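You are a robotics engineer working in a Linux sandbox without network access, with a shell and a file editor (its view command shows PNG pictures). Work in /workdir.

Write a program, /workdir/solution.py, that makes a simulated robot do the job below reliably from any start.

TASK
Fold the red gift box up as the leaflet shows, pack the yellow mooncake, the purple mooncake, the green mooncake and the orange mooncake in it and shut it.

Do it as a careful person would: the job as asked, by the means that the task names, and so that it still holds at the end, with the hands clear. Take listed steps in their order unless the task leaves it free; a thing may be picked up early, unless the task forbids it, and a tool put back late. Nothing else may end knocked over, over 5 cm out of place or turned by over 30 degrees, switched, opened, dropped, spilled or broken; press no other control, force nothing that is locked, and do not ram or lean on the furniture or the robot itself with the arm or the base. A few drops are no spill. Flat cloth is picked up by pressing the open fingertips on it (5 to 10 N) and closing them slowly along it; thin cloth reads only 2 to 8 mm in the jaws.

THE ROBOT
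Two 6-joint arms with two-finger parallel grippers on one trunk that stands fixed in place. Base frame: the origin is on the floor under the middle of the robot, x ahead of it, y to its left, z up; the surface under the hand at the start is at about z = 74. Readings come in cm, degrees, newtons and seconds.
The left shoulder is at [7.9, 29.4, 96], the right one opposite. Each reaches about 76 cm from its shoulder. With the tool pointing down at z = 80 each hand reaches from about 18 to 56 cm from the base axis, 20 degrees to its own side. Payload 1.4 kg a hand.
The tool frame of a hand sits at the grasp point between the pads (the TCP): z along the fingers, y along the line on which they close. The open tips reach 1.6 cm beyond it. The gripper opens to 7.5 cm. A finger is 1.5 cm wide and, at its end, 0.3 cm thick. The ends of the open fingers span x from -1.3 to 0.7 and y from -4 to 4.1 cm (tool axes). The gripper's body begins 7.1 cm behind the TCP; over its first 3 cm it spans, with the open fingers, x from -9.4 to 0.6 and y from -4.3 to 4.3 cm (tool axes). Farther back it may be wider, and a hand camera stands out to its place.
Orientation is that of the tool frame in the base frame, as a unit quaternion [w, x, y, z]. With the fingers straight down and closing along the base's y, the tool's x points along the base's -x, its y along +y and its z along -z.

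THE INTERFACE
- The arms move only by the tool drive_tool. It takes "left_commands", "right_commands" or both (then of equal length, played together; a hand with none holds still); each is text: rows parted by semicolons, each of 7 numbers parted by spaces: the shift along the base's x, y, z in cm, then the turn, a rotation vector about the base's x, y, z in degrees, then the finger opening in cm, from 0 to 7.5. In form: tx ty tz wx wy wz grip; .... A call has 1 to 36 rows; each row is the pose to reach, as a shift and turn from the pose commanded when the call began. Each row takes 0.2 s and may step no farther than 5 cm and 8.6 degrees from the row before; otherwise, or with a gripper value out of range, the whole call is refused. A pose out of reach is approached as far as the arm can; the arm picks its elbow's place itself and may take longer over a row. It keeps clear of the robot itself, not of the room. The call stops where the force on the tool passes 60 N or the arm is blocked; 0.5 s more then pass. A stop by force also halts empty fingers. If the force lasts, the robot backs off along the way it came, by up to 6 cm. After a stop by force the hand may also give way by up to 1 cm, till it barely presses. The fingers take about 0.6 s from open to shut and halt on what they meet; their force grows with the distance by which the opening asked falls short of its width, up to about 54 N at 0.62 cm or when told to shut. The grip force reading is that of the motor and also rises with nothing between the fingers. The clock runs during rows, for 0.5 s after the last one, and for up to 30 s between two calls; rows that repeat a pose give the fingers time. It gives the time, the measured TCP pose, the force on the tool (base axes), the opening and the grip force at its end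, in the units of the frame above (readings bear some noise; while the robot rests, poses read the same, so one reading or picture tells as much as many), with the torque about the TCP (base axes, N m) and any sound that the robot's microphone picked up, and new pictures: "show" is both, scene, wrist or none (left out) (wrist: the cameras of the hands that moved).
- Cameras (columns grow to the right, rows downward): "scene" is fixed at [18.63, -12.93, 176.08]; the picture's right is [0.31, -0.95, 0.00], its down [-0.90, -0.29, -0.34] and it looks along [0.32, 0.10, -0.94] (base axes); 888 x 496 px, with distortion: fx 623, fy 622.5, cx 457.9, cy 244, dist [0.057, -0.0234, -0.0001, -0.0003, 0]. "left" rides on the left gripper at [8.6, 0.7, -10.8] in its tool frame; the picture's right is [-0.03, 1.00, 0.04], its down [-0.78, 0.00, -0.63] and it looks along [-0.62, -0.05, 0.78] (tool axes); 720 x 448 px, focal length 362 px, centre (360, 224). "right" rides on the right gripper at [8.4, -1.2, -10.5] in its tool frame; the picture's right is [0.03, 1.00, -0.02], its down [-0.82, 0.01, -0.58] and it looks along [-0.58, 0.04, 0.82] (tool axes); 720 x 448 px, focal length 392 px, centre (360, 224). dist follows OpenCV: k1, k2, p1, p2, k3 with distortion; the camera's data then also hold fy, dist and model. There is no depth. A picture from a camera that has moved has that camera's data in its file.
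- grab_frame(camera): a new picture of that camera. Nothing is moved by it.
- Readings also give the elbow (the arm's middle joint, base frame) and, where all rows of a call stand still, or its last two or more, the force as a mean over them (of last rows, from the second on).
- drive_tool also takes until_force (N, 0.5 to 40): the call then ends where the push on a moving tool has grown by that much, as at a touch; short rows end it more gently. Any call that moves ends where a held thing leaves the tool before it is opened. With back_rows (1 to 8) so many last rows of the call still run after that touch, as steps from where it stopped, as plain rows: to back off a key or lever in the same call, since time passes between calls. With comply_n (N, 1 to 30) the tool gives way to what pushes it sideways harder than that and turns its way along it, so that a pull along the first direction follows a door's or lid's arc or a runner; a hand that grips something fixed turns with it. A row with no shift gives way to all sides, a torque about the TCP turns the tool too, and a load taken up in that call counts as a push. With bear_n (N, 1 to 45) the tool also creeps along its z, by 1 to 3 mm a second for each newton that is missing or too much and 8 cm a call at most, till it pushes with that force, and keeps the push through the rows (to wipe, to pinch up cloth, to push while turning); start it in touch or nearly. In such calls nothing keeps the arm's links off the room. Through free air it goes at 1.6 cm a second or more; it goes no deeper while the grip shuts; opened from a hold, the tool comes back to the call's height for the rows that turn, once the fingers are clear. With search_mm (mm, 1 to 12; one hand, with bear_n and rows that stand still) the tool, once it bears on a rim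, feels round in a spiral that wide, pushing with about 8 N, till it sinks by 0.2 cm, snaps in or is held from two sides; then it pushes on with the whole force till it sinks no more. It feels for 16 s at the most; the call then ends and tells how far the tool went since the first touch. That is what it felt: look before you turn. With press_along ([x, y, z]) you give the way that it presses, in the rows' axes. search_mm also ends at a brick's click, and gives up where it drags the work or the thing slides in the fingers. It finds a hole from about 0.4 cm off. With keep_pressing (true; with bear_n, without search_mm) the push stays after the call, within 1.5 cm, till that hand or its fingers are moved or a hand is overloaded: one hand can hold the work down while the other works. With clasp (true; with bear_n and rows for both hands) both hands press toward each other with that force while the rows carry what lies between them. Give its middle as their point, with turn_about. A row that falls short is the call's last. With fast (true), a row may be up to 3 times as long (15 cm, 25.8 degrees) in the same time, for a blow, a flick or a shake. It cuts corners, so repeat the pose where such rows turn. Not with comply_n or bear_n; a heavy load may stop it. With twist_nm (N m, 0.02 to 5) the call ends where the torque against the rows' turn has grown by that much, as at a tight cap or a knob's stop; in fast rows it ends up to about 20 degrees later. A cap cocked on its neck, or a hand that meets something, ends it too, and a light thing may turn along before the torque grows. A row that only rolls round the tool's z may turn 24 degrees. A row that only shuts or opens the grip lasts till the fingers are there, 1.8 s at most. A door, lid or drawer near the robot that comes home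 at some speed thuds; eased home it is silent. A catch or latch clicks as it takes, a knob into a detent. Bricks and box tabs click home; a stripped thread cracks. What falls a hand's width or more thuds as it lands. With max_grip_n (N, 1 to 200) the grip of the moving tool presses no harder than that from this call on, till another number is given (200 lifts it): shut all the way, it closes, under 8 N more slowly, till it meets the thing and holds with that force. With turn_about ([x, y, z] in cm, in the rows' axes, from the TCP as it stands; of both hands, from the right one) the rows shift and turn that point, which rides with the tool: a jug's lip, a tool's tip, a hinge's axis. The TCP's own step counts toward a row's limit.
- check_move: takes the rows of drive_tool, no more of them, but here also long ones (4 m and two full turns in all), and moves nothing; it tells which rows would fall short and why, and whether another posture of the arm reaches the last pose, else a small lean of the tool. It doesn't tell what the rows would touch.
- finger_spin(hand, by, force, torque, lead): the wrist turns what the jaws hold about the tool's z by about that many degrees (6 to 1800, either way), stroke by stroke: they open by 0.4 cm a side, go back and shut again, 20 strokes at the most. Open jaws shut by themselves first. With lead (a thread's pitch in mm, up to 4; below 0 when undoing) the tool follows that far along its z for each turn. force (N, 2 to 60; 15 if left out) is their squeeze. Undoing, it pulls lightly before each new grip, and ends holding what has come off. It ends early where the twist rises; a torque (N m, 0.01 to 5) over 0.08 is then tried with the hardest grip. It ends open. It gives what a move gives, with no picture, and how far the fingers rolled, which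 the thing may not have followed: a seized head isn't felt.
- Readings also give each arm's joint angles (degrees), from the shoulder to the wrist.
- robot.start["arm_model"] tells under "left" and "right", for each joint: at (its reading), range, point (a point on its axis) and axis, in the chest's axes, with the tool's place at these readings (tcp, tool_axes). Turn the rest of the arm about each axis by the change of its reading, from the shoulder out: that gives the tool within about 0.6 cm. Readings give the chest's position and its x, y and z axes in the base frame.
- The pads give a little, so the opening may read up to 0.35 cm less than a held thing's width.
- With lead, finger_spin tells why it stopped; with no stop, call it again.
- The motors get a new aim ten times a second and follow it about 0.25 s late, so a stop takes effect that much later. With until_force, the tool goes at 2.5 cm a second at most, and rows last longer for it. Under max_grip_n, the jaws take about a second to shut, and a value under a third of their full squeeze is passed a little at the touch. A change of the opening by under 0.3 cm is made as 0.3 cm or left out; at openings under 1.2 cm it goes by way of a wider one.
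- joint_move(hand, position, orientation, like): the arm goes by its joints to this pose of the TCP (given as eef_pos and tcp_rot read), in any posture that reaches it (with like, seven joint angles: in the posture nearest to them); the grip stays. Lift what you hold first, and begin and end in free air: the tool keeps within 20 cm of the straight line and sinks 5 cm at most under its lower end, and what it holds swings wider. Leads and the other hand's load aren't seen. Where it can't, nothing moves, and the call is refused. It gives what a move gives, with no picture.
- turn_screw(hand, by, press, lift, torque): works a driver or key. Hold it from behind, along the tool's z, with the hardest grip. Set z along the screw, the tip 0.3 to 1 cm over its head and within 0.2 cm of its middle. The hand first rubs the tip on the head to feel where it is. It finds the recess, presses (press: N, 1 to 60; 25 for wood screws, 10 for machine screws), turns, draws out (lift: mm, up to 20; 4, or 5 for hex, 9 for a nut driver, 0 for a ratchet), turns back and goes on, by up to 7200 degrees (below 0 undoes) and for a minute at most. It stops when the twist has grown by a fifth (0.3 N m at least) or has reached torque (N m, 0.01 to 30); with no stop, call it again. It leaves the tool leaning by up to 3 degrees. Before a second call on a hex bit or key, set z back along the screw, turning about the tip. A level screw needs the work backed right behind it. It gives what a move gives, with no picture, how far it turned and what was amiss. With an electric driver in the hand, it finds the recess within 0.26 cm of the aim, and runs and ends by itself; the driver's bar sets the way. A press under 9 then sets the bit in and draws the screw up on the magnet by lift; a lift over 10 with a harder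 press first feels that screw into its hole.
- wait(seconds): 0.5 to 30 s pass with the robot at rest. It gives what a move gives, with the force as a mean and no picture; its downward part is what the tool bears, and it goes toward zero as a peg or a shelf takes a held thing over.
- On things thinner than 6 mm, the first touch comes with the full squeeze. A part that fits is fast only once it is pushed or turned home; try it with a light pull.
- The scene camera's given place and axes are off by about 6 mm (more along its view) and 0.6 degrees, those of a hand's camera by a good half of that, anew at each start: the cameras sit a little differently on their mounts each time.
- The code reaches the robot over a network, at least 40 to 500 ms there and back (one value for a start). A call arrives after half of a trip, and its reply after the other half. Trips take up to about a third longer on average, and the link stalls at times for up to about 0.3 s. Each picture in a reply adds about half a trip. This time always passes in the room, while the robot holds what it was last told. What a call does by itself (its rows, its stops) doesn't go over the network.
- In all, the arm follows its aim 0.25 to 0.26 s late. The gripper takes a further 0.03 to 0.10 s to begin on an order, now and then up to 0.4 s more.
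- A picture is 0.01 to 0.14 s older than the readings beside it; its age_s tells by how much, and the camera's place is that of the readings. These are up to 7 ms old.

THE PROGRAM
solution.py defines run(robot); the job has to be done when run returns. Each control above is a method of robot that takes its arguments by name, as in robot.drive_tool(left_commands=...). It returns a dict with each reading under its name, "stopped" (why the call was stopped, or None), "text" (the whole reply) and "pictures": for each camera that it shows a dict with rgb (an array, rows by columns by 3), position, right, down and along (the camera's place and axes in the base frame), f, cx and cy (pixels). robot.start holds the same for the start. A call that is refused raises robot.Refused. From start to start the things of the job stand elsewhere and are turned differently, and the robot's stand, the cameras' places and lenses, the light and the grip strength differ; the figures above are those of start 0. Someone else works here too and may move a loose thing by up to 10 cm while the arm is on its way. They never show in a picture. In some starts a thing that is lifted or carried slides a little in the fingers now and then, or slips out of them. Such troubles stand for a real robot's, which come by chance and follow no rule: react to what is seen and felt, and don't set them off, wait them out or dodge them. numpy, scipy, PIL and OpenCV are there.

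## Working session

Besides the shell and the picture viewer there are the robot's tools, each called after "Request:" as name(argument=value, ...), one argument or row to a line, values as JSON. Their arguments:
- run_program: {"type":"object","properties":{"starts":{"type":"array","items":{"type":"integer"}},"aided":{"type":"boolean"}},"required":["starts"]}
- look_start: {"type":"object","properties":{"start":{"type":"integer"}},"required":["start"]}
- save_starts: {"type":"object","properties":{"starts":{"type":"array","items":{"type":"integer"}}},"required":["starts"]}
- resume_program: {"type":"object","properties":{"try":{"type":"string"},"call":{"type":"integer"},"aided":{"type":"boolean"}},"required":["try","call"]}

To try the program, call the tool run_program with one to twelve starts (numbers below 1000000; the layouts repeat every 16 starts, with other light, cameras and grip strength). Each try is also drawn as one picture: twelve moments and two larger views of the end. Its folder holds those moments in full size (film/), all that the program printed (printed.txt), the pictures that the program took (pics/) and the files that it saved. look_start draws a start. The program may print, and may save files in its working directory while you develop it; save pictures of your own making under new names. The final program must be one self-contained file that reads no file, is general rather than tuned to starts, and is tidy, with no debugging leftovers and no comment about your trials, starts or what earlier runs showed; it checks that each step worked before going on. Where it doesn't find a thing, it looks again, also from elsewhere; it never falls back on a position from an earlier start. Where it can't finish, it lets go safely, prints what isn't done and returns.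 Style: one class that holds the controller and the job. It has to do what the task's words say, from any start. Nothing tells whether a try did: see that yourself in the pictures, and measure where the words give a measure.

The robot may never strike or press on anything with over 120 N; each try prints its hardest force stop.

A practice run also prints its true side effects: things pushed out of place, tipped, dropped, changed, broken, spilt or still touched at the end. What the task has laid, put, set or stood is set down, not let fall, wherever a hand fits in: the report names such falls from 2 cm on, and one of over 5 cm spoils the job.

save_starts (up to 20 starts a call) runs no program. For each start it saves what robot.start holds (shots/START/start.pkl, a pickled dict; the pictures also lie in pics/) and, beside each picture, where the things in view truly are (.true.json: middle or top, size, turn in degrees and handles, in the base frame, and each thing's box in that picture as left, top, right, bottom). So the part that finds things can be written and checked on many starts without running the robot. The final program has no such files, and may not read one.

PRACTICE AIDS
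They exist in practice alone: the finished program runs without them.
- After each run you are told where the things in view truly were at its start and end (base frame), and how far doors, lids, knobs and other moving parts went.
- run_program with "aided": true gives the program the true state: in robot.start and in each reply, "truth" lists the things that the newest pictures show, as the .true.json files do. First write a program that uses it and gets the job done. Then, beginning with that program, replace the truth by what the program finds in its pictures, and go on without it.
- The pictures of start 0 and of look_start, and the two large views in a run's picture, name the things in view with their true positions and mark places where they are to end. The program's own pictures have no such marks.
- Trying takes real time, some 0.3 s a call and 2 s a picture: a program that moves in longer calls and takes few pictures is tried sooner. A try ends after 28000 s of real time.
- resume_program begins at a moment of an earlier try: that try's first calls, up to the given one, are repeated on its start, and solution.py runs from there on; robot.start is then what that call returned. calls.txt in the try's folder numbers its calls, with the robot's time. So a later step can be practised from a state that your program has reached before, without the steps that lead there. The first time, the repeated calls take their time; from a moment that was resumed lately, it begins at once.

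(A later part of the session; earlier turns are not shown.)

Request:
run_program(
  starts=[1,2,3,5,6,7,9,10,12,13,14,15],
  aided=true,
)

```text
start 1: the program ran to its end; ended at 1583 s after 883 calls; force stops 0; side effects: none; picture: runs/102_start1/film.png
truly, at the start (base frame, cm): red gift box middle [30.5, -1.2, 73.3], turned -144.0 degrees; yellow mooncake middle [48.1, -42.2, 74.3], turned -24.0 degrees; red gift box inside top [30.7, -1.5, 73.5], turned -144.0 degrees; purple mooncake middle [36.5, 33.5, 74.3], turned 79.0 degrees; green mooncake middle [40.3, -34.8, 74.3], turned 64.0 degrees; orange mooncake middle [59.5, 36.4, 74.3], turned -41.0 degrees; red gift box back wall middle [36.2, -8.9, 73.3], turned to -0.0 degrees (shut 90.0, open 0.0); red gift box right back ear middle [26.1, -16.1, 73.3], turned to 0.0 degrees (shut 90.0, open 0.0); red gift box left front ear middle [34.9, 13.7, 73.3], turned to -0.0 degrees (shut 90.0, open 0.0); red gift box front wall middle [24.9, 6.5, 73.3], turned to 0.0 degrees (shut 90.0, open 0.0); red gift box right outer wall middle [20.0, -8.9, 73.3], turned to 0.0 degrees (shut 90.0, open 0.0); red gift box right lid wing middle [32.9, -23.1, 73.3], turned to 0.0 degrees (shut 90.0, open 0.0); red gift box lid middle [41.7, -16.5, 73.3], turned to -0.0 degrees (shut 90.0, open 0.0); red gift box left outer wall middle [41.0, 6.5, 73.3], turned to 0.0 degrees (shut 90.0, open 0.0); red gift box right wall top middle [17.2, -10.9, 73.3], turned to 0.0 degrees (shut 90.0, open 0.0); red gift box left wall top middle [43.8, 8.6, 73.3], turned to 0.0 degrees (shut 90.0, open 0.0)
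truly, at the end (base frame, cm): red gift box right wall top middle [43.3, -8.8, 79.6], turned to 90.8 degrees (shut 90.0, open 0.0); red gift box right outer wall middle [43.2, -9.1, 76.5], turned to 89.6 degrees (shut 90.0, open 0.0); red gift box right lid wing middle [43.5, -7.7, 77.1], turned to 95.8 degrees (shut 90.0, open 0.0); red gift box right inner wall middle [43.3, -8.4, 76.5], turned to 88.6 degrees (shut 90.0, open 0.0); red gift box lid middle [45.5, 0.5, 79.4], turned to 91.3 degrees (shut 90.0, open 0.0); red gift box front wall middle [39.2, 2.0, 76.5], turned to 89.5 degrees (shut 90.0, open 0.0); red gift box tuck flap middle [39.5, 1.9, 76.4], turned to 88.3 degrees (shut 90.0, open 0.0); red gift box left wall top middle [47.6, 9.8, 79.7], turned to 86.4 degrees (shut 90.0, open 0.0); red gift box left front ear middle [44.1, 10.6, 76.4], turned to 89.6 degrees (shut 90.0, open 0.0); red gift box back wall middle [51.6, -0.9, 76.5], turned to 90.7 degrees (shut 90.0, open 0.0); red gift box left lid wing middle [47.4, 8.9, 77.1], turned to 92.2 degrees (shut 90.0, open 0.0); red gift box left outer wall middle [47.7, 10.1, 76.5], turned to 89.6 degrees (shut 90.0, open 0.0); red gift box left inner wall middle [47.5, 9.4, 76.6], turned to 92.9 degrees (shut 90.0, open 0.0); leaflet middle [71.8, -12.7, 86.5], turned -103.0 degrees
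truly, parts that move: red gift box back wall turns from 90 (shut) to 0 (open) degrees: -0 at the start, -0.4 to 118.3 on the way, 90.7 at the end; red gift box right back ear turns from 90 (shut) to 0 (open) degrees: 0 at the start, 0 to 147.6 on the way, 90 at the end; red gift box left front ear turns from 90 (shut) to 0 (open) degrees: -0 at the start, -6 to 149.4 on the way, 89.6 at the end; red gift box front wall turns from 90 (shut) to 0 (open) degrees: 0 at the start, -0.2 to 137.7 on the way, 89.5 at the end; red gift box right outer wall turns from 90 (shut) to 0 (open) degrees: 0 at the start, -0.1 to 90.5 on the way, 89.6 at the end; red gift box right lid wing turns from 90 (shut) to 0 (open) degrees: 0 at the start, 0 to 161.8 on the way, 95.8 at the end; red gift box lid turns from 90 (shut) to 0 (open) degrees: -0 at the start, -5.2 to 91.4 on the way, 91.3 at the end; red gift box left outer wall turns from 90 (shut) to 0 (open) degrees: 0 at the start, -0.1 to 90.7 on the way, 89.6 at the end

start 2: the program ran to its end; ended at 1742 s after 810 calls; force stops 0; side effects: none; picture: runs/102_start2/film.png
truly, at the start (base frame, cm): red gift box middle [31.3, 3.1, 75.1], turned -77.0 degrees; yellow mooncake middle [47.7, -17.3, 76.1], turned -56.0 degrees; red gift box inside top [31.7, 3.2, 75.2], turned -77.0 degrees; purple mooncake middle [26.5, 32.5, 76.1], turned -9.0 degrees; green mooncake middle [37.4, -28.9, 76.1], turned -58.0 degrees; orange mooncake middle [45.0, 39.2, 76.1], turned -109.0 degrees; red gift box right outer wall middle [34.2, -9.5, 75.1], turned to 0.0 degrees (shut 90.0, open 0.0); red gift box right wall top middle [35.0, -12.9, 75.1], turned to 0.0 degrees (shut 90.0, open 0.0); red gift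 box right front ear middle [24.8, -11.0, 75.1], turned to -0.0 degrees (shut 90.0, open 0.0); red gift box right inner wall middle [35.7, -16.3, 75.1], turned to 0.0 degrees (shut 90.0, open 0.0); red gift box right back ear middle [43.2, -6.8, 75.1], turned to 0.0 degrees (shut 90.0, open 0.0); red gift box left outer wall middle [28.4, 15.8, 75.1], turned to 0.0 degrees (shut 90.0, open 0.0); red gift box left wall top middle [27.6, 19.2, 75.1], turned to 0.0 degrees (shut 90.0, open 0.0); red gift box front wall middle [22.0, 1.0, 75.1], turned to 0.0 degrees (shut 90.0, open 0.0); red gift box left back ear middle [37.7, 17.3, 75.1], turned to 0.0 degrees (shut 90.0, open 0.0); red gift box left inner wall middle [26.8, 22.5, 75.1], turned to 0.0 degrees (shut 90.0, open 0.0)
truly, at the end (base frame, cm): red gift box middle [45.8, -3.5, 75.1], turned -81.0 degrees; red gift box right wall top middle [47.3, -12.9, 81.4], turned to 87.6 degrees (shut 90.0, open 0.0); red gift box right lid wing middle [47.1, -11.9, 78.8], turned to 95.9 degrees (shut 90.0, open 0.0); red gift box right outer wall middle [47.3, -13.2, 78.2], turned to 89.6 degrees (shut 90.0, open 0.0); red gift box right inner wall middle [47.2, -12.5, 78.3], turned to 91.7 degrees (shut 90.0, open 0.0); red gift box lid middle [45.9, -3.5, 81.1], turned to 91.1 degrees (shut 90.0, open 0.0); red gift box front wall middle [39.4, -4.5, 78.2], turned to 89.4 degrees (shut 90.0, open 0.0); red gift box left wall top middle [44.4, 5.9, 81.4], turned to 89.4 degrees (shut 90.0, open 0.0); red gift box back wall middle [52.1, -2.5, 78.2], turned to 91.0 degrees (shut 90.0, open 0.0); red gift box left outer wall middle [44.3, 6.2, 78.2], turned to 89.6 degrees (shut 90.0, open 0.0); red gift box left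 lid wing middle [44.5, 4.8, 78.8], turned to 97.4 degrees (shut 90.0, open 0.0); red gift box left inner wall middle [44.4, 5.5, 78.3], turned to 90.0 degrees (shut 90.0, open 0.0); leaflet middle [71.0, 14.2, 88.2], turned -74.0 degrees
truly, parts that move: red gift box right outer wall turns from 90 (shut) to 0 (open) degrees: 0 at the start, -0.1 to 91.8 on the way, 89.6 at the end; red gift box right wall top turns from 90 (shut) to 0 (open) degrees: 0 at the start, 0 to 91.6 on the way, 87.6 at the end; red gift box right front ear turns from 90 (shut) to 0 (open) degrees: -0 at the start, -1.4 to 153.1 on the way, 89.6 at the end; red gift box right inner wall turns from 90 (shut) to 0 (open) degrees: 0 at the start, -0.1 to 128.6 on the way, 91.7 at the end; red gift box right back ear turns from 90 (shut) to 0 (open) degrees: 0 at the start, 0 to 148.8 on the way, 90 at the end; red gift box left outer wall turns from 90 (shut) to 0 (open) degrees: 0 at the start, -0.1 to 90.5 on the way, 89.6 at the end; red gift box left wall top turns from 90 (shut) to 0 (open) degrees: 0 at the start, -0.1 to 95 on the way, 89.4 at the end; red gift box front wall turns from 90 (shut) to 0 (open) degrees: 0 at the start, 0 to 135 on the way, 89.4 at the end

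start 3: the program ran to its end; ended at 1528 s after 812 calls; force stops 0; side effects: none; picture: runs/102_start3/film.png
truly, at the start (base frame, cm): red gift box middle [41.1, -5.2, 75.0], turned -87.0 degrees; yellow mooncake middle [69.1, 21.0, 76.2], turned -87.0 degrees; red gift box inside top [41.5, -5.2, 75.2], turned -87.0 degrees; purple mooncake middle [35.0, -37.3, 76.2], turned 88.0 degrees; green mooncake middle [35.6, 38.4, 76.2], turned 167.0 degrees; orange mooncake middle [59.6, -29.0, 76.2], turned 36.0 degrees; red gift box right front ear middle [32.4, -18.1, 75.0], turned to -0.0 degrees (shut 90.0, open 0.0); red gift box right outer wall middle [41.9, -18.2, 75.0], turned to 0.0 degrees (shut 90.0, open 0.0); red gift box right wall top middle [42.1, -21.6, 75.0], turned to 0.0 degrees (shut 90.0, open 0.0); red gift box right inner wall middle [42.3, -25.1, 75.0], turned to 0.0 degrees (shut 90.0, open 0.0); red gift box front wall middle [31.6, -5.7, 75.0], turned to 0.0 degrees (shut 90.0, open 0.0); red gift box left front ear middle [30.9, 6.6, 75.0], turned to -0.0 degrees (shut 90.0, open 0.0); red gift box right back ear middle [51.2, -17.0, 75.0], turned to 0.0 degrees (shut 90.0, open 0.0); red gift box left outer wall middle [40.3, 7.8, 75.0], turned to 0.0 degrees (shut 90.0, open 0.0); red gift box left wall top middle [40.1, 11.3, 75.0], turned to 0.0 degrees (shut 90.0, open 0.0); red gift box back wall middle [50.6, -4.6, 75.0], turned to -0.0 degrees (shut 90.0, open 0.0)
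truly, at the end (base frame, cm): red gift box right wall top middle [43.6, -8.7, 81.3], turned to 91.7 degrees (shut 90.0, open 0.0); red gift box right outer wall middle [43.6, -9.1, 78.2], turned to 89.6 degrees (shut 90.0, open 0.0); red gift box right lid wing middle [43.6, -7.6, 78.8], turned to 98.1 degrees (shut 90.0, open 0.0); red gift box right inner wall middle [43.6, -8.4, 78.2], turned to 87.6 degrees (shut 90.0, open 0.0); red gift box lid middle [43.7, 0.8, 81.1], turned to 91.5 degrees (shut 90.0, open 0.0); red gift box left wall top middle [43.6, 10.3, 81.3], turned to 90.4 degrees (shut 90.0, open 0.0); red gift box front wall middle [37.2, 0.8, 78.2], turned to 89.5 degrees (shut 90.0, open 0.0); red gift box tuck flap middle [37.5, 0.8, 78.1], turned to 88.1 degrees (shut 90.0, open 0.0); red gift box left outer wall middle [43.6, 10.6, 78.2], turned to 89.6 degrees (shut 90.0, open 0.0); red gift box left lid wing middle [43.6, 9.2, 78.8], turned to 96.6 degrees (shut 90.0, open 0.0); red gift box left inner wall middle [43.6, 9.9, 78.2], turned to 88.9 degrees (shut 90.0, open 0.0); red gift box back wall middle [49.9, 0.8, 78.2], turned to 90.6 degrees (shut 90.0, open 0.0); leaflet middle [83.7, -9.5, 88.1], turned -93.0 degrees
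truly, parts that move: red gift box right front ear turns from 90 (shut) to 0 (open) degrees: -0 at the start, -6.5 to 147.6 on the way, 89.6 at the end; red gift box right outer wall turns from 90 (shut) to 0 (open) degrees: 0 at the start, -0.3 to 92.1 on the way, 89.6 at the end; red gift box right wall top turns from 90 (shut) to 0 (open) degrees: 0 at the start, 0 to 94.9 on the way, 91.7 at the end; red gift box right inner wall turns from 90 (shut) to 0 (open) degrees: 0 at the start, 0 to 132.1 on the way, 87.6 at the end; red gift box front wall turns from 90 (shut) to 0 (open) degrees: 0 at the start, 0 to 138 on the way, 89.5 at the end; red gift box left front ear turns from 90 (shut) to 0 (open) degrees: -0 at the start, -6.5 to 151.3 on the way, 89.6 at the end; red gift box right back ear turns from 90 (shut) to 0 (open) degrees: 0 at the start, 0 to 155.2 on the way, 89.6 at the end; red gift box left outer wall turns from 90 (shut) to 0 (open) degrees: 0 at the start, -0.2 to 90.6 on the way, 89.6 at the end

start 5: the program ran to its end; ended at 766 s after 423 calls; force stops 0; side effects: none; picture: runs/102_start5/film.png
truly, at the start (base frame, cm): red gift box middle [32.4, -5.8, 75.0], turned -108.0 degrees; yellow mooncake middle [38.5, 33.1, 76.0], turned -167.0 degrees; red gift box inside top [32.7, -5.9, 75.1], turned -108.0 degrees; purple mooncake middle [34.0, -49.9, 76.0], turned 70.0 degrees; green mooncake middle [47.4, -32.9, 76.0], turned -75.0 degrees; orange mooncake middle [50.1, 15.8, 76.0], turned 141.0 degrees; red gift box left front ear middle [27.2, 8.9, 75.0], turned to -0.0 degrees (shut 90.0, open 0.0); red gift box left wall top middle [37.5, 9.9, 75.0], turned to 0.0 degrees (shut 90.0, open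 0.0); red gift box left outer wall middle [36.4, 6.5, 75.0], turned to 0.0 degrees (shut 90.0, open 0.0); red gift box left inner wall middle [38.5, 13.1, 75.0], turned to 0.0 degrees (shut 90.0, open 0.0); red gift box right wall top middle [27.2, -21.5, 75.0], turned to 0.0 degrees (shut 90.0, open 0.0); red gift box right inner wall middle [26.2, -24.7, 75.0], turned to 0.0 degrees (shut 90.0, open 0.0); red gift box right outer wall middle [28.3, -18.2, 75.0], turned to 0.0 degrees (shut 90.0, open 0.0); red gift box right back ear middle [37.5, -20.5, 75.0], turned to 0.0 degrees (shut 90.0, open 0.0); red gift box left back ear middle [45.1, 3.0, 75.0], turned to 0.0 degrees (shut 90.0, open 0.0); red gift box front wall middle [23.3, -2.9, 75.0], turned to 0.0 degrees (shut 90.0, open 0.0)
truly, at the end (base frame, cm): red gift box middle [42.7, -0.3, 75.0], turned -93.0 degrees; yellow mooncake middle [38.5, 33.1, 76.0], turned -167.0 degrees; red gift box inside top [43.1, -0.4, 75.1], turned -93.0 degrees; purple mooncake middle [34.0, -49.9, 76.0], turned 70.0 degrees; green mooncake middle [46.5, -42.4, 76.0], turned -108.0 degrees; orange mooncake middle [50.1, 34.3, 76.0], turned 95.0 degrees; red gift box left lid wing middle [55.5, 9.8, 86.2], turned to 24.8 degrees (shut 90.0, open 0.0); red gift box lid middle [55.7, -1.0, 85.6], turned to 0.0 degrees (shut 90.0, open 0.0); red gift box tuck flap middle [60.5, -1.3, 93.3], turned to 0.1 degrees (shut 90.0, open 0.0); red gift box left back ear middle [51.3, 11.6, 77.6], turned to 0.9 degrees (shut 90.0, open 0.0); red gift box back wall middle [50.8, -0.8, 77.7], turned to 58.0 degrees (shut 90.0, open 0.0); red gift box left outer wall middle [43.4, 12.6, 75.0], turned to 0.0 degrees (shut 90.0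, open 0.0); red gift box right front ear middle [32.7, -12.2, 75.0], turned to 0.1 degrees (shut 90.0, open 0.0); red gift box left wall top middle [43.6, 16.1, 75.0], turned to -0.0 degrees (shut 90.0, open 0.0); red gift box left inner wall middle [43.8, 19.5, 75.0], turned to -0.0 degrees (shut 90.0, open 0.0); red gift box left front ear middle [34.0, 12.5, 75.0], turned to 0.0 degrees (shut 90.0, open 0.0)
truly, parts that move: red gift box left front ear turns from 90 (shut) to 0 (open) degrees: -0 at the start, -0 to -0 on the way, 0 at the end; red gift box left wall top turns from 90 (shut) to 0 (open) degrees: 0 at the start, 0 to 0 on the way, -0 at the end; red gift box left outer wall turns from 90 (shut) to 0 (open) degrees: 0 at the start, 0 to 0 on the way, 0 at the end; red gift box left inner wall turns from 90 (shut) to 0 (open) degrees: 0 at the start, 0 to 0 on the way, -0 at the end; red gift box right wall top turns from 90 (shut) to 0 (open) degrees: 0 at the start, 0 to 0 on the way, -0 at the end; red gift box right inner wall turns from 90 (shut) to 0 (open) degrees: 0 at the start, 0 to 0 on the way, -0 at the end; red gift box right outer wall turns from 90 (shut) to 0 (open) degrees: 0 at the start, 0 to 0.2 on the way, 0.2 at the end; red gift box right back ear turns from 90 (shut) to 0 (open) degrees: 0 at the start, 0 to 0 on the way, -0 at the end
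Trying again to fold the front wall, as I could not fold the front wall.
Trying again to fold the front wall, as I could not fold the front wall.
Trying again to fold the front wall, as I could not fold the front wall.

start 6: the program ran to its end; ended at 920 s after 479 calls; force stops 0; side effects: none; picture: runs/102_start6/film.png
truly, at the start (base frame, cm): red gift box middle [45.2, 13.5, 73.2], turned -53.0 degrees; yellow mooncake middle [69.6, -20.7, 74.2], turned 40.0 degrees; red gift box inside top [45.5, 13.8, 73.4], turned -53.0 degrees; purple mooncake middle [53.0, 46.9, 74.2], turned -135.0 degrees; green mooncake middle [58.6, -10.8, 74.2], turned 88.0 degrees; orange mooncake middle [39.5, 40.7, 74.2], turned -163.0 degrees; red gift box left inner wall middle [33.1, 29.3, 73.2], turned to 0.0 degrees (shut 90.0, open 0.0); red gift box left wall top middle [35.2, 26.6, 73.2], turned to 0.0 degrees (shut 90.0, open 0.0); red gift box left outer wall middle [37.3, 23.8, 73.2], turned to 0.0 degrees (shut 90.0, open 0.0); red gift box left back ear middle [45.2, 29.1, 73.2], turned to 0.0 degrees (shut 90.0, open 0.0); red gift box left front ear middle [30.2, 17.6, 73.2], turned to -0.0 degrees (shut 90.0, open 0.0); red gift box left lid wing middle [53.6, 33.9, 73.2], turned to 0.0 degrees (shut 90.0, open 0.0)
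truly, at the end (base frame, cm): red gift box middle [63.8, -0.5, 73.2], turned -102.0 degrees; yellow mooncake middle [55.1, -34.0, 74.2], turned -6.0 degrees; red gift box inside top [64.2, -0.5, 73.4], turned -102.0 degrees; purple mooncake middle [39.2, 55.0, 74.2], turned -143.0 degrees; green mooncake middle [65.9, -29.8, 74.2], turned 1.0 degrees; orange mooncake middle [28.2, 58.1, 74.2], turned -129.0 degrees; red gift box left wall top middle [67.3, 15.7, 73.2], turned to 0.0 degrees (shut 90.0, open 0.0); red gift box left outer wall middle [66.6, 12.2, 73.2], turned to 0.0 degrees (shut 90.0, open 0.0); red gift box left inner wall middle [68.0, 19.0, 73.2], turned to -0.0 degrees (shut 90.0, open 0.0); red gift box left back ear middle [74.2, 10.0, 75.8], turned to 0.9 degrees (shut 90.0, open 0.0); red gift box left front ear middle [57.2, 13.6, 73.2], turned to 0.1 degrees (shut 90.0, open 0.0); red gift box left lid wing middle [78.4, 7.6, 84.4], turned to 22.3 degrees (shut 90.0, open 0.0); red gift box back wall middle [71.8, -2.2, 75.9], turned to 57.5 degrees (shut 90.0, open 0.0); red gift box front wall middle [54.5, 1.5, 73.2], turned to 0.0 degrees (shut 90.0, open 0.0); red gift box lid middle [76.8, -3.2, 83.8], turned to -0.6 degrees (shut 90.0, open 0.0); leaflet middle [88.0, 26.1, 86.3], turned -77.0 degrees
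truly, parts that move: red gift box left inner wall turns from 90 (shut) to 0 (open) degrees: 0 at the start, 0 to 0 on the way, -0 at the end; red gift box left wall top turns from 90 (shut) to 0 (open) degrees: 0 at the start, 0 to 0 on the way, 0 at the end; red gift box left outer wall turns from 90 (shut) to 0 (open) degrees: 0 at the start, 0 to 0.1 on the way, 0 at the end; red gift box left back ear turns from 90 (shut) to 0 (open) degrees: 0 at the start, 0 to 1.1 on the way, 0.9 at the end; red gift box left front ear turns from 90 (shut) to 0 (open) degrees: -0 at the start, -0 to 0.1 on the way, 0.1 at the end; red gift box left lid wing turns from 90 (shut) to 0 (open) degrees: 0 at the start, 0 to 44.2 on the way, 22.3 at the end; red gift box right front ear turns from 90 (shut) to 0 (open) degrees: -0 at the start, -0 to 0.5 on the way, 0.4 at the end; red gift box back wall turns from 90 (shut) to 0 (open) degrees: -0 at the start, -0 to 123.3 on the way, 57.5 at the end
Trying again to fold the front wall, as I could not fold the front wall.
Trying again to fold the front wall, as I could not fold the front wall.
Trying again to fold the front wall, as I could not fold the front wall.

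start 7: the program ran to its end; ended at 1571 s after 847 calls; force stops 0; side effects: none; picture: runs/102_start7/film.png
truly, at the start (base frame, cm): red gift box middle [41.7, 15.5, 75.0], turned -70.0 degrees; yellow mooncake middle [61.6, 51.1, 76.0], turned 44.0 degrees; red gift box inside top [42.0, 15.7, 75.2], turned -70.0 degrees; purple mooncake middle [50.2, -21.0, 76.0], turned -5.0 degrees; green mooncake middle [70.4, 4.7, 76.0], turned -14.0 degrees; orange mooncake middle [49.6, 43.8, 76.0], turned 20.0 degrees; red gift box left inner wall middle [34.7, 34.2, 75.0], turned to 0.0 degrees (shut 90.0, open 0.0); red gift box left wall top middle [35.9, 31.0, 75.0], turned to 0.0 degrees (shut 90.0, open 0.0); red gift box left front ear middle [28.5, 23.8, 75.0], turned to -0.0 degrees (shut 90.0, open 0.0); red gift box left outer wall middle [37.1, 27.7, 75.0], turned to 0.0 degrees (shut 90.0, open 0.0); red gift box left back ear middle [46.2, 30.4, 75.0], turned to 0.0 degrees (shut 90.0, open 0.0); red gift box right front ear middle [37.1, 0.7, 75.0], turned to -0.0 degrees (shut 90.0, open 0.0)
truly, at the end (base frame, cm): red gift box right wall top middle [44.3, -9.4, 81.3], turned to 91.0 degrees (shut 90.0, open 0.0); red gift box right outer wall middle [44.3, -9.7, 78.2], turned to 89.6 degrees (shut 90.0, open 0.0); red gift box right lid wing middle [44.4, -8.3, 78.7], turned to 95.7 degrees (shut 90.0, open 0.0); red gift box right inner wall middle [44.4, -9.0, 78.2], turned to 88.4 degrees (shut 90.0, open 0.0); red gift box lid middle [44.6, 0.1, 81.1], turned to 91.5 degrees (shut 90.0, open 0.0); red gift box front wall middle [38.1, 0.3, 78.1], turned to 89.4 degrees (shut 90.0, open 0.0); red gift box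 tuck flap middle [38.4, 0.3, 78.0], turned to 88.1 degrees (shut 90.0, open 0.0); red gift box left wall top middle [44.7, 9.7, 81.3], turned to 86.7 degrees (shut 90.0, open 0.0); red gift box back wall middle [50.9, 0.0, 78.2], turned to 90.6 degrees (shut 90.0, open 0.0); red gift box left outer wall middle [44.7, 10.0, 78.2], turned to 89.6 degrees (shut 90.0, open 0.0); red gift box left lid wing middle [44.7, 8.6, 78.7], turned to 96.4 degrees (shut 90.0, open 0.0); red gift box left inner wall middle [44.7, 9.3, 78.2], turned to 92.6 degrees (shut 90.0, open 0.0)
truly, parts that move: red gift box left inner wall turns from 90 (shut) to 0 (open) degrees: 0 at the start, -0.1 to 128 on the way, 92.6 at the end; red gift box left wall top turns from 90 (shut) to 0 (open) degrees: 0 at the start, 0 to 90.9 on the way, 86.7 at the end; red gift box left front ear turns from 90 (shut) to 0 (open) degrees: -0 at the start, -0.5 to 151.6 on the way, 89.6 at the end; red gift box left outer wall turns from 90 (shut) to 0 (open) degrees: 0 at the start, -0.1 to 92.7 on the way, 89.6 at the end; red gift box left back ear turns from 90 (shut) to 0 (open) degrees: 0 at the start, 0 to 149.5 on the way, 89.8 at the end; red gift box right front ear turns from 90 (shut) to 0 (open) degrees: -0 at the start, -0.5 to 152.3 on the way, 89.6 at the end; red gift box right inner wall turns from 90 (shut) to 0 (open) degrees: 0 at the start, 0 to 136.6 on the way, 88.4 at the end; red gift box right wall top turns from 90 (shut) to 0 (open) degrees: 0 at the start, 0 to 95 on the way, 91 at the end

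start 9: the program ran to its end; ended at 1432 s after 786 calls; force stops 0; side effects: none; picture: runs/102_start9/film.png
truly, at the start (base frame, cm): red gift box middle [34.4, 10.7, 73.5], turned -80.0 degrees; yellow mooncake middle [30.8, 46.2, 74.5], turned -71.0 degrees; red gift box inside top [34.8, 10.7, 73.6], turned -80.0 degrees; purple mooncake middle [57.3, -25.2, 74.5], turned -88.0 degrees; green mooncake middle [23.2, 39.9, 74.5], turned 102.0 degrees; orange mooncake middle [49.3, -12.5, 74.5], turned -6.0 degrees; red gift box left outer wall middle [32.0, 23.5, 73.5], turned to 0.0 degrees (shut 90.0, open 0.0); red gift box left wall top middle [31.4, 26.9, 73.5], turned to 0.0 degrees (shut 90.0, open 0.0); red gift box left inner wall middle [30.8, 30.3, 73.5], turned to 0.0 degrees (shut 90.0, open 0.0); red gift box left front ear middle [22.9, 21.1, 73.5], turned to -0.0 degrees (shut 90.0, open 0.0); red gift box left back ear middle [41.4, 24.5, 73.5], turned to 0.0 degrees (shut 90.0, open 0.0); red gift box front wall middle [25.0, 8.9, 73.5], turned to 0.0 degrees (shut 90.0, open 0.0); red gift box back wall middle [43.8, 12.4, 73.5], turned to -0.0 degrees (shut 90.0, open 0.0); red gift box left lid wing middle [51.2, 25.0, 73.5], turned to 0.0 degrees (shut 90.0, open 0.0); red gift box lid middle [53.0, 14.1, 73.5], turned to -0.0 degrees (shut 90.0, open 0.0); red gift box right outer wall middle [36.7, -2.1, 73.5], turned to 0.0 degrees (shut 90.0, open 0.0)
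truly, at the end (base frame, cm): red gift box right wall top middle [44.8, -10.4, 79.8], turned to 91.7 degrees (shut 90.0, open 0.0); red gift box right outer wall middle [44.9, -10.7, 76.6], turned to 89.6 degrees (shut 90.0, open 0.0); red gift box right lid wing middle [44.8, -9.3, 77.2], turned to 97.7 degrees (shut 90.0, open 0.0); red gift box right inner wall middle [44.8, -10.0, 76.6], turned to 87.7 degrees (shut 90.0, open 0.0); red gift box lid middle [44.2, -0.9, 79.5], turned to 91.4 degrees (shut 90.0, open 0.0); red gift box front wall middle [37.7, -1.4, 76.6], turned to 89.3 degrees (shut 90.0, open 0.0); red gift box tuck flap middle [38.0, -1.4, 76.5], turned to 88.1 degrees (shut 90.0, open 0.0); red gift box left wall top middle [43.4, 8.6, 79.8], turned to 90.3 degrees (shut 90.0, open 0.0); red gift box left outer wall middle [43.4, 8.9, 76.6], turned to 89.6 degrees (shut 90.0, open 0.0); red gift box back wall middle [50.5, -0.4, 76.6], turned to 90.6 degrees (shut 90.0, open 0.0); red gift box left lid wing middle [43.5, 7.5, 77.2], turned to 97.3 degrees (shut 90.0, open 0.0); red gift box left inner wall middle [43.4, 8.2, 76.7], turned to 89.1 degrees (shut 90.0, open 0.0); leaflet middle [76.2, 19.5, 86.6], turned -80.0 degrees
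truly, parts that move: red gift box left outer wall turns from 90 (shut) to 0 (open) degrees: 0 at the start, -0.1 to 90.5 on the way, 89.6 at the end; red gift box left wall top turns from 90 (shut) to 0 (open) degrees: 0 at the start, -0.1 to 93.5 on the way, 90.3 at the end; red gift box left inner wall turns from 90 (shut) to 0 (open) degrees: 0 at the start, 0 to 133.6 on the way, 89.1 at the end; red gift box left front ear turns from 90 (shut) to 0 (open) degrees: -0 at the start, -0.8 to 147.7 on the way, 89.6 at the end; red gift box left back ear turns from 90 (shut) to 0 (open) degrees: 0 at the start, 0 to 146.7 on the way, 89.6 at the end; red gift box front wall turns from 90 (shut) to 0 (open) degrees: 0 at the start, 0 to 137.9 on the way, 89.3 at the end; red gift box back wall turns from 90 (shut) to 0 (open) degrees: -0 at the start, -0.1 to 113.9 on the way, 90.6 at the end; red gift box left lid wing turns from 90 (shut) to 0 (open) degrees: 0 at the start, 0 to 163.9 on the way, 97.3 at the end

start 10: the program ran to its end; ended at 1587 s after 856 calls; force stops 0; side effects: none; picture: runs/102_start10/film.png
truly, at the start (base frame, cm): red gift box middle [39.6, -2.0, 74.6], turned -65.0 degrees; yellow mooncake middle [38.3, -30.8, 75.6], turned -17.0 degrees; red gift box inside top [40.0, -1.8, 74.7], turned -65.0 degrees; purple mooncake middle [59.1, -28.3, 75.6], turned -82.0 degrees; green mooncake middle [42.0, 27.1, 75.6], turned 94.0 degrees; orange mooncake middle [51.6, 26.7, 75.6], turned -147.0 degrees; red gift box left outer wall middle [34.1, 9.8, 74.6], turned to 0.0 degrees (shut 90.0, open 0.0); red gift box left wall top middle [32.6, 13.0, 74.6], turned to 0.0 degrees (shut 90.0, open 0.0);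 red gift box right front ear middle [36.3, -17.2, 74.6], turned to -0.0 degrees (shut 90.0, open 0.0); red gift box left inner wall middle [31.2, 16.1, 74.6], turned to 0.0 degrees (shut 90.0, open 0.0); red gift box left front ear middle [25.9, 5.2, 74.6], turned to -0.0 degrees (shut 90.0, open 0.0); red gift box left back ear middle [42.9, 13.2, 74.6], turned to 0.0 degrees (shut 90.0, open 0.0); red gift box right outer wall middle [45.2, -13.7, 74.6], turned to 0.0 degrees (shut 90.0, open 0.0); red gift box right wall top middle [46.6, -16.9, 74.6], turned to 0.0 degrees (shut 90.0, open 0.0); red gift box front wall middle [31.0, -6.0, 74.6], turned to 0.0 degrees (shut 90.0, open 0.0); red gift box right inner wall middle [48.1, -20.0, 74.6], turned to 0.0 degrees (shut 90.0, open 0.0)
truly, at the end (base frame, cm): red gift box middle [44.7, -0.6, 74.6], turned -89.0 degrees; red gift box right wall top middle [44.8, -10.2, 80.9], turned to 91.6 degrees (shut 90.0, open 0.0); red gift box right outer wall middle [44.8, -10.5, 77.8], turned to 89.6 degrees (shut 90.0, open 0.0); red gift box right inner wall middle [44.8, -9.8, 77.8], turned to 87.7 degrees (shut 90.0, open 0.0); red gift box lid middle [44.7, -0.6, 80.7], turned to 91.0 degrees (shut 90.0, open 0.0); red gift box front wall middle [38.2, -0.7, 77.7], turned to 89.3 degrees (shut 90.0, open 0.0); red gift box tuck flap middle [38.5, -0.7, 77.6], turned to 88.6 degrees (shut 90.0, open 0.0); red gift box left wall top middle [44.5, 8.9, 80.9], turned to 87.1 degrees (shut 90.0, open 0.0); red gift box left front ear middle [40.9, 8.8, 77.6], turned to 89.6 degrees (shut 90.0, open 0.0); red gift box back wall middle [51.0, -0.5, 77.8], turned to 91.0 degrees (shut 90.0, open 0.0); red gift box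 left lid wing middle [44.5, 7.7, 78.3], turned to 99.6 degrees (shut 90.0, open 0.0); red gift box left outer wall middle [44.5, 9.2, 77.8], turned to 89.6 degrees (shut 90.0, open 0.0); red gift box left inner wall middle [44.5, 8.5, 77.8], turned to 92.2 degrees (shut 90.0, open 0.0)
truly, parts that move: red gift box left outer wall turns from 90 (shut) to 0 (open) degrees: 0 at the start, 0 to 92.2 on the way, 89.6 at the end; red gift box left wall top turns from 90 (shut) to 0 (open) degrees: 0 at the start, -0.4 to 90.9 on the way, 87.1 at the end; red gift box right front ear turns from 90 (shut) to 0 (open) degrees: -0 at the start, -4.4 to 148.5 on the way, 89.6 at the end; red gift box left inner wall turns from 90 (shut) to 0 (open) degrees: 0 at the start, -0.1 to 129.2 on the way, 92.2 at the end; red gift box left front ear turns from 90 (shut) to 0 (open) degrees: -0 at the start, -4.4 to 146.1 on the way, 89.6 at the end; red gift box left back ear turns from 90 (shut) to 0 (open) degrees: 0 at the start, 0 to 150.1 on the way, 89.6 at the end; red gift box right outer wall turns from 90 (shut) to 0 (open) degrees: 0 at the start, -0.1 to 90.5 on the way, 89.6 at the end; red gift box right wall top turns from 90 (shut) to 0 (open) degrees: 0 at the start, -0.2 to 95 on the way, 91.6 at the end

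start 12: the program ran to its end; ended at 1427 s after 872 calls; force stops 0; side effects: none; picture: runs/102_start12/film.png
truly, at the start (base frame, cm): red gift box middle [38.4, -12.4, 73.5], turned -102.0 degrees; yellow mooncake middle [43.1, -43.5, 74.6], turned -4.0 degrees; red gift box inside top [38.8, -12.4, 73.7], turned -102.0 degrees; purple mooncake middle [56.1, -36.7, 74.6], turned 115.0 degrees; green mooncake middle [43.2, 21.2, 74.6], turned 161.0 degrees; orange mooncake middle [50.8, 20.9, 74.6], turned 80.0 degrees; red gift box left front ear middle [31.6, 1.6, 73.5], turned to -0.0 degrees (shut 90.0, open 0.0); red gift box left wall top middle [41.7, 3.8, 73.5], turned to 0.0 degrees (shut 90.0, open 0.0); red gift box left outer wall middle [41.0, 0.4, 73.5], turned to 0.0 degrees (shut 90.0, open 0.0); red gift box left inner wall middle [42.4, 7.2, 73.5], turned to 0.0 degrees (shut 90.0, open 0.0); red gift box front wall middle [29.0, -10.5, 73.5], turned to 0.0 degrees (shut 90.0, open 0.0); red gift box right inner wall middle [34.4, -31.9, 73.5], turned to 0.0 degrees (shut 90.0, open 0.0); red gift box left back ear middle [50.1, -2.1, 73.5], turned to 0.0 degrees (shut 90.0, open 0.0); red gift box right wall top middle [35.1, -28.5, 73.5], turned to 0.0 degrees (shut 90.0, open 0.0); red gift box right front ear middle [26.7, -22.6, 73.5], turned to -0.0 degrees (shut 90.0, open 0.0); red gift box back wall middle [47.8, -14.3, 73.5], turned to -0.0 degrees (shut 90.0, open 0.0)
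truly, at the end (base frame, cm): red gift box middle [44.9, 0.4, 73.5], turned -91.0 degrees; yellow mooncake middle [42.4, -50.5, 74.6], turned -31.0 degrees; red gift box inside top [45.3, 0.4, 73.7], turned -91.0 degrees; green mooncake middle [48.5, 3.6, 74.9], turned 89.0 degrees; orange mooncake middle [48.7, 34.6, 74.6], turned 98.0 degrees; red gift box right wall top middle [44.7, -9.1, 79.9], turned to 78.7 degrees (shut 90.0, open 0.0); red gift box right lid wing middle [50.7, -10.7, 86.2], turned to 15.0 degrees (shut 90.0, open 0.0); red gift box right outer wall middle [44.7, -9.5, 76.7], turned to 89.7 degrees (shut 90.0, open 0.0); red gift box right inner wall middle [44.7, -8.7, 76.9], turned to 100.5 degrees (shut 90.0, open 0.0); red gift box lid middle [51.5, 0.3, 86.1], turned to -0.8 degrees (shut 90.0, open 0.0); red gift box front wall middle [38.4, 0.5, 76.6], turned to 89.2 degrees (shut 90.0, open 0.0); red gift box back wall middle [51.3, 0.3, 76.7], turned to 89.2 degrees (shut 90.0, open 0.0); red gift box tuck flap middle [51.7, 0.3, 95.1], turned to 0.1 degrees (shut 90.0, open 0.0); red gift box left wall top middle [45.0, 9.9, 79.8], turned to 92.2 degrees (shut 90.0, open 0.0); red gift box left lid wing middle [51.7, 11.4, 86.2], turned to -1.4 degrees (shut 90.0, open 0.0); red gift box left outer wall middle [45.0, 10.2, 76.7], turned to 89.6 degrees (shut 90.0, open 0.0)
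truly, parts that move: red gift box left front ear turns from 90 (shut) to 0 (open) degrees: -0 at the start, -0 to 148.9 on the way, 89.6 at the end; red gift box left wall top turns from 90 (shut) to 0 (open) degrees: 0 at the start, 0 to 95 on the way, 92.2 at the end; red gift box left outer wall turns from 90 (shut) to 0 (open) degrees: 0 at the start, -0.1 to 90.5 on the way, 89.6 at the end; red gift box left inner wall turns from 90 (shut) to 0 (open) degrees: 0 at the start, 0 to 140.5 on the way, 87.1 at the end; red gift box front wall turns from 90 (shut) to 0 (open) degrees: 0 at the start, 0 to 131.8 on the way, 89.2 at the end; red gift box right inner wall turns from 90 (shut) to 0 (open) degrees: 0 at the start, -0.3 to 122.5 on the way, 100.5 at the end; red gift box left back ear turns from 90 (shut) to 0 (open) degrees: 0 at the start, 0 to 145.3 on the way, 89.6 at the end; red gift box right wall top turns from 90 (shut) to 0 (open) degrees: 0 at the start, -0.2 to 80.2 on the way, 78.7 at the end
Trying again to pack the orange mooncake, as the orange mooncake cannot be picked up.
Trying again to pack the orange mooncake, as the orange mooncake cannot be picked up.
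Trying again to pack the orange mooncake, as the orange mooncake cannot be picked up.
Trying again to pack the orange mooncake, as the orange mooncake cannot be picked up.
Trying again to pack the orange mooncake, as the orange mooncake cannot be picked up.

start 13: the program ran to its end; ended at 1437 s after 810 calls; force stops 0; side effects: none; picture: runs/102_start13/film.png
truly, at the start (base frame, cm): red gift box middle [31.5, 10.6, 75.1], turned -76.0 degrees; yellow mooncake middle [36.3, -15.9, 76.2], turned 18.0 degrees; red gift box inside top [31.9, 10.7, 75.2], turned -76.0 degrees; purple mooncake middle [47.4, 48.1, 76.2], turned 107.0 degrees; green mooncake middle [48.5, -11.9, 76.2], turned 15.0 degrees; orange mooncake middle [40.7, 34.5, 76.2], turned 62.0 degrees; red gift box right front ear middle [25.3, -3.6, 75.1], turned to -0.0 degrees (shut 90.0, open 0.0); red gift box left inner wall middle [26.8, 30.0, 75.1], turned to 0.0 degrees (shut 90.0, open 0.0); red gift box left wall top middle [27.6, 26.6, 75.1], turned to 0.0 degrees (shut 90.0, open 0.0); red gift box right outer wall middle [34.6, -2.0, 75.1], turned to 0.0 degrees (shut 90.0, open 0.0); red gift box left outer wall middle [28.4, 23.3, 75.1], turned to 0.0 degrees (shut 90.0, open 0.0); red gift box front wall middle [22.3, 8.4, 75.1], turned to 0.0 degrees (shut 90.0, open 0.0); red gift box left back ear middle [37.7, 24.9, 75.1], turned to 0.0 degrees (shut 90.0, open 0.0); red gift box right wall top middle [35.5, -5.4, 75.1], turned to 0.0 degrees (shut 90.0, open 0.0); red gift box right inner wall middle [36.3, -8.7, 75.1], turned to 0.0 degrees (shut 90.0, open 0.0); red gift box left front ear middle [19.4, 20.4, 75.1], turned to -0.0 degrees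 (shut 90.0, open 0.0)
truly, at the end (base frame, cm): red gift box right wall top middle [46.6, -11.7, 81.4], turned to 86.8 degrees (shut 90.0, open 0.0); red gift box right outer wall middle [46.7, -12.0, 78.2], turned to 89.6 degrees (shut 90.0, open 0.0); red gift box right lid wing middle [46.5, -10.7, 78.8], turned to 94.8 degrees (shut 90.0, open 0.0); red gift box right inner wall middle [46.6, -11.3, 78.3], turned to 92.5 degrees (shut 90.0, open 0.0); red gift box lid middle [45.6, -2.2, 81.1], turned to 91.2 degrees (shut 90.0, open 0.0); red gift box left wall top middle [44.5, 7.3, 81.4], turned to 90.1 degrees (shut 90.0, open 0.0); red gift box tuck flap middle [39.5, -2.9, 78.1], turned to 88.4 degrees (shut 90.0, open 0.0); red gift box front wall middle [39.2, -2.9, 78.2], turned to 89.4 degrees (shut 90.0, open 0.0); red gift box back wall middle [51.9, -1.5, 78.2], turned to 90.9 degrees (shut 90.0, open 0.0); red gift box left outer wall middle [44.4, 7.6, 78.2], turned to 89.6 degrees (shut 90.0, open 0.0); red gift box left lid wing middle [44.6, 6.2, 78.8], turned to 95.6 degrees (shut 90.0, open 0.0); red gift box left inner wall middle [44.5, 6.9, 78.3], turned to 89.3 degrees (shut 90.0, open 0.0); leaflet middle [74.2, 12.6, 88.2], turned -87.0 degrees
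truly, parts that move: red gift box right front ear turns from 90 (shut) to 0 (open) degrees: -0 at the start, -0 to 151.3 on the way, 89.6 at the end; red gift box left inner wall turns from 90 (shut) to 0 (open) degrees: 0 at the start, -0.1 to 140.2 on the way, 89.3 at the end; red gift box left wall top turns from 90 (shut) to 0 (open) degrees: 0 at the start, 0 to 95.1 on the way, 90.1 at the end; red gift box right outer wall turns from 90 (shut) to 0 (open) degrees: 0 at the start, -0.1 to 93.2 on the way, 89.6 at the end; red gift box left outer wall turns from 90 (shut) to 0 (open) degrees: 0 at the start, -0.1 to 90.5 on the way, 89.6 at the end; red gift box front wall turns from 90 (shut) to 0 (open) degrees: 0 at the start, 0 to 131.6 on the way, 89.4 at the end; red gift box left back ear turns from 90 (shut) to 0 (open) degrees: 0 at the start, 0 to 147 on the way, 89.6 at the end; red gift box right wall top turns from 90 (shut) to 0 (open) degrees: 0 at the start, 0 to 90.8 on the way, 86.8 at the end

start 14: the program ran to its end; ended at 1511 s after 904 calls; force stops 0; side effects: none; picture: runs/102_start14/film.png
truly, at the start (base frame, cm): red gift box middle [40.5, 7.6, 73.6], turned -72.0 degrees; yellow mooncake middle [30.8, 35.0, 74.8], turned 172.0 degrees; red gift box inside top [40.9, 7.7, 73.8], turned -72.0 degrees; purple mooncake middle [48.5, 38.0, 74.8], turned -158.0 degrees; green mooncake middle [60.0, -24.8, 74.8], turned -163.0 degrees; orange mooncake middle [37.1, -24.3, 74.8], turned 81.0 degrees; red gift box left front ear middle [27.7, 16.4, 73.6], turned to -0.0 degrees (shut 90.0, open 0.0); red gift box left outer wall middle [36.4, 19.9, 73.6], turned to 0.0 degrees (shut 90.0, open 0.0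); red gift box left wall top middle [35.3, 23.3, 73.6], turned to 0.0 degrees (shut 90.0, open 0.0); red gift box front wall middle [31.5, 4.6, 73.6], turned to 0.0 degrees (shut 90.0, open 0.0); red gift box left inner wall middle [34.3, 26.5, 73.6], turned to 0.0 degrees (shut 90.0, open 0.0); red gift box right front ear middle [35.5, -7.1, 73.6], turned to -0.0 degrees (shut 90.0, open 0.0); red gift box left back ear middle [45.6, 22.3, 73.6], turned to 0.0 degrees (shut 90.0, open 0.0); red gift box back wall middle [49.6, 10.6, 73.6], turned to -0.0 degrees (shut 90.0, open 0.0); red gift box right outer wall middle [44.6, -4.7, 73.6], turned to 0.0 degrees (shut 90.0, open 0.0); red gift box right wall top middle [45.7, -8.0, 73.6], turned to 0.0 degrees (shut 90.0, open 0.0)
truly, at the end (base frame, cm): red gift box middle [52.1, 1.1, 73.6], turned -79.0 degrees; yellow mooncake middle [47.9, 5.2, 75.1], turned 101.0 degrees; red gift box inside top [52.5, 1.2, 73.8], turned -79.0 degrees; purple mooncake middle [53.7, 5.7, 75.1], turned -169.0 degrees; green mooncake middle [49.7, -3.7, 75.1], turned -170.0 degrees; orange mooncake middle [55.6, -2.1, 75.1], turned 11.0 degrees; red gift box front wall middle [45.9, -0.1, 76.8], turned to 90.6 degrees (shut 90.0, open 0.0); red gift box right outer wall middle [54.0, -8.6, 76.8], turned to 89.6 degrees (shut 90.0, open 0.0); red gift box right inner wall middle [53.9, -7.9, 76.8], turned to 89.1 degrees (shut 90.0, open 0.0); red gift box right wall top middle [54.0, -8.3, 79.9], turned to 90.3 degrees (shut 90.0, open 0.0); red gift box right lid wing middle [53.7, -7.2, 82.2], turned to 96.6 degrees (shut 90.0, open 0.0); red gift box left lid wing middle [50.5, 9.3, 82.2], turned to 96.9 degrees (shut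 90.0, open 0.0); red gift box tuck flap middle [46.4, 0.0, 86.7], turned to 64.2 degrees (shut 90.0, open 0.0); red gift box left wall top middle [50.3, 10.4, 80.0], turned to 88.3 degrees (shut 90.0, open 0.0); red gift box left outer wall middle [50.2, 10.7, 76.8], turned to 89.6 degrees (shut 90.0, open 0.0); red gift box left inner wall middle [50.4, 10.0, 76.9], turned to 91.0 degrees (shut 90.0, open 0.0)
truly, parts that move: red gift box left front ear turns from 90 (shut) to 0 (open) degrees: -0 at the start, -5 to 149.7 on the way, 89.6 at the end; red gift box left outer wall turns from 90 (shut) to 0 (open) degrees: 0 at the start, -0.1 to 91.5 on the way, 89.6 at the end; red gift box left wall top turns from 90 (shut) to 0 (open) degrees: 0 at the start, 0 to 91.9 on the way, 88.3 at the end; red gift box front wall turns from 90 (shut) to 0 (open) degrees: 0 at the start, 0 to 137.2 on the way, 90.6 at the end; red gift box left inner wall turns from 90 (shut) to 0 (open) degrees: 0 at the start, 0 to 132.6 on the way, 91 at the end; red gift box right front ear turns from 90 (shut) to 0 (open) degrees: -0 at the start, -5 to 149.5 on the way, 89.6 at the end; red gift box left back ear turns from 90 (shut) to 0 (open) degrees: 0 at the start, 0 to 140.9 on the way, 89.6 at the end; red gift box back wall turns from 90 (shut) to 0 (open) degrees: -0 at the start, -0 to 110.2 on the way, 91.1 at the end

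start 15: the program ran to its end; ended at 1547 s after 823 calls; force stops 0; side effects: none; picture: runs/102_start15/film.png
truly, at the start (base frame, cm): red gift box middle [32.3, -4.9, 74.7], turned -95.0 degrees; yellow mooncake middle [27.4, 21.7, 75.8], turned -36.0 degrees; red gift box inside top [32.7, -4.9, 74.9], turned -95.0 degrees; purple mooncake middle [33.2, -45.2, 75.8], turned 109.0 degrees; green mooncake middle [44.3, -34.9, 75.8], turned -54.0 degrees; orange mooncake middle [39.5, 28.2, 75.8], turned 42.0 degrees; red gift box left front ear middle [24.1, 8.3, 74.7], turned to -0.0 degrees (shut 90.0, open 0.0); red gift box left outer wall middle [33.5, 8.1, 74.7], turned to 0.0 degrees (shut 90.0, open 0.0); red gift box left wall top middle [33.8, 11.6, 74.7], turned to 0.0 degrees (shut 90.0, open 0.0); red gift box left inner wall middle [34.1, 15.0, 74.7], turned to 0.0 degrees (shut 90.0, open 0.0); red gift box front wall middle [22.9, -4.0, 74.7], turned to 0.0 degrees (shut 90.0, open 0.0); red gift box right outer wall middle [31.2, -17.8, 74.7], turned to 0.0 degrees (shut 90.0, open 0.0); red gift box right wall top middle [30.9, -21.3, 74.7], turned to 0.0 degrees (shut 90.0, open 0.0); red gift box right front ear middle [21.9, -16.3, 74.7], turned to -0.0 degrees (shut 90.0, open 0.0); red gift box right inner wall middle [30.6, -24.7, 74.7], turned to 0.0 degrees (shut 90.0, open 0.0); red gift box left back ear middle [42.8, 6.6, 74.7], turned to 0.0 degrees (shut 90.0, open 0.0)
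truly, at the end (base frame, cm): red gift box middle [43.8, -0.3, 74.7], turned -93.0 degrees; red gift box right wall top middle [43.2, -9.8, 81.0], turned to 91.5 degrees (shut 90.0, open 0.0); red gift box right outer wall middle [43.2, -10.2, 77.9], turned to 89.6 degrees (shut 90.0, open 0.0); red gift box right lid wing middle [43.3, -8.7, 78.5], turned to 98.9 degrees (shut 90.0, open 0.0); red gift box right inner wall middle [43.3, -9.5, 77.9], turned to 87.9 degrees (shut 90.0, open 0.0); red gift box lid middle [43.9, -0.3, 80.8], turned to 91.3 degrees (shut 90.0, open 0.0); red gift box front wall middle [37.4, 0.0, 77.8], turned to 89.4 degrees (shut 90.0, open 0.0); red gift box left wall top middle [44.4, 9.2, 81.0], turned to 87.2 degrees (shut 90.0, open 0.0); red gift box back wall middle [50.1, -0.7, 77.9], turned to 90.8 degrees (shut 90.0, open 0.0); red gift box left outer wall middle [44.4, 9.5, 77.9], turned to 89.6 degrees (shut 90.0, open 0.0); red gift box left lid wing middle [44.3, 8.0, 78.5], turned to 98.8 degrees (shut 90.0, open 0.0); red gift box left inner wall middle [44.3, 8.8, 78.0], turned to 92.1 degrees (shut 90.0, open 0.0); leaflet middle [73.3, -10.2, 87.8], turned -92.0 degrees
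truly, parts that move: red gift box left front ear turns from 90 (shut) to 0 (open) degrees: -0 at the start, -7.9 to 146.3 on the way, 89.6 at the end; red gift box left outer wall turns from 90 (shut) to 0 (open) degrees: 0 at the start, -0.1 to 90.6 on the way, 89.6 at the end; red gift box left wall top turns from 90 (shut) to 0 (open) degrees: 0 at the start, -0.3 to 91.7 on the way, 87.2 at the end; red gift box left inner wall turns from 90 (shut) to 0 (open) degrees: 0 at the start, 0 to 133.8 on the way, 92.1 at the end; red gift box front wall turns from 90 (shut) to 0 (open) degrees: 0 at the start, -0.2 to 138.6 on the way, 89.4 at the end; red gift box right outer wall turns from 90 (shut) to 0 (open) degrees: 0 at the start, -0.1 to 90.5 on the way, 89.6 at the end; red gift box right wall top turns from 90 (shut) to 0 (open) degrees: 0 at the start, 0 to 95 on the way, 91.5 at the end; red gift box right front ear turns from 90 (shut) to 0 (open) degrees: -0 at the start, -7.9 to 152 on the way, 89.6 at the end
```

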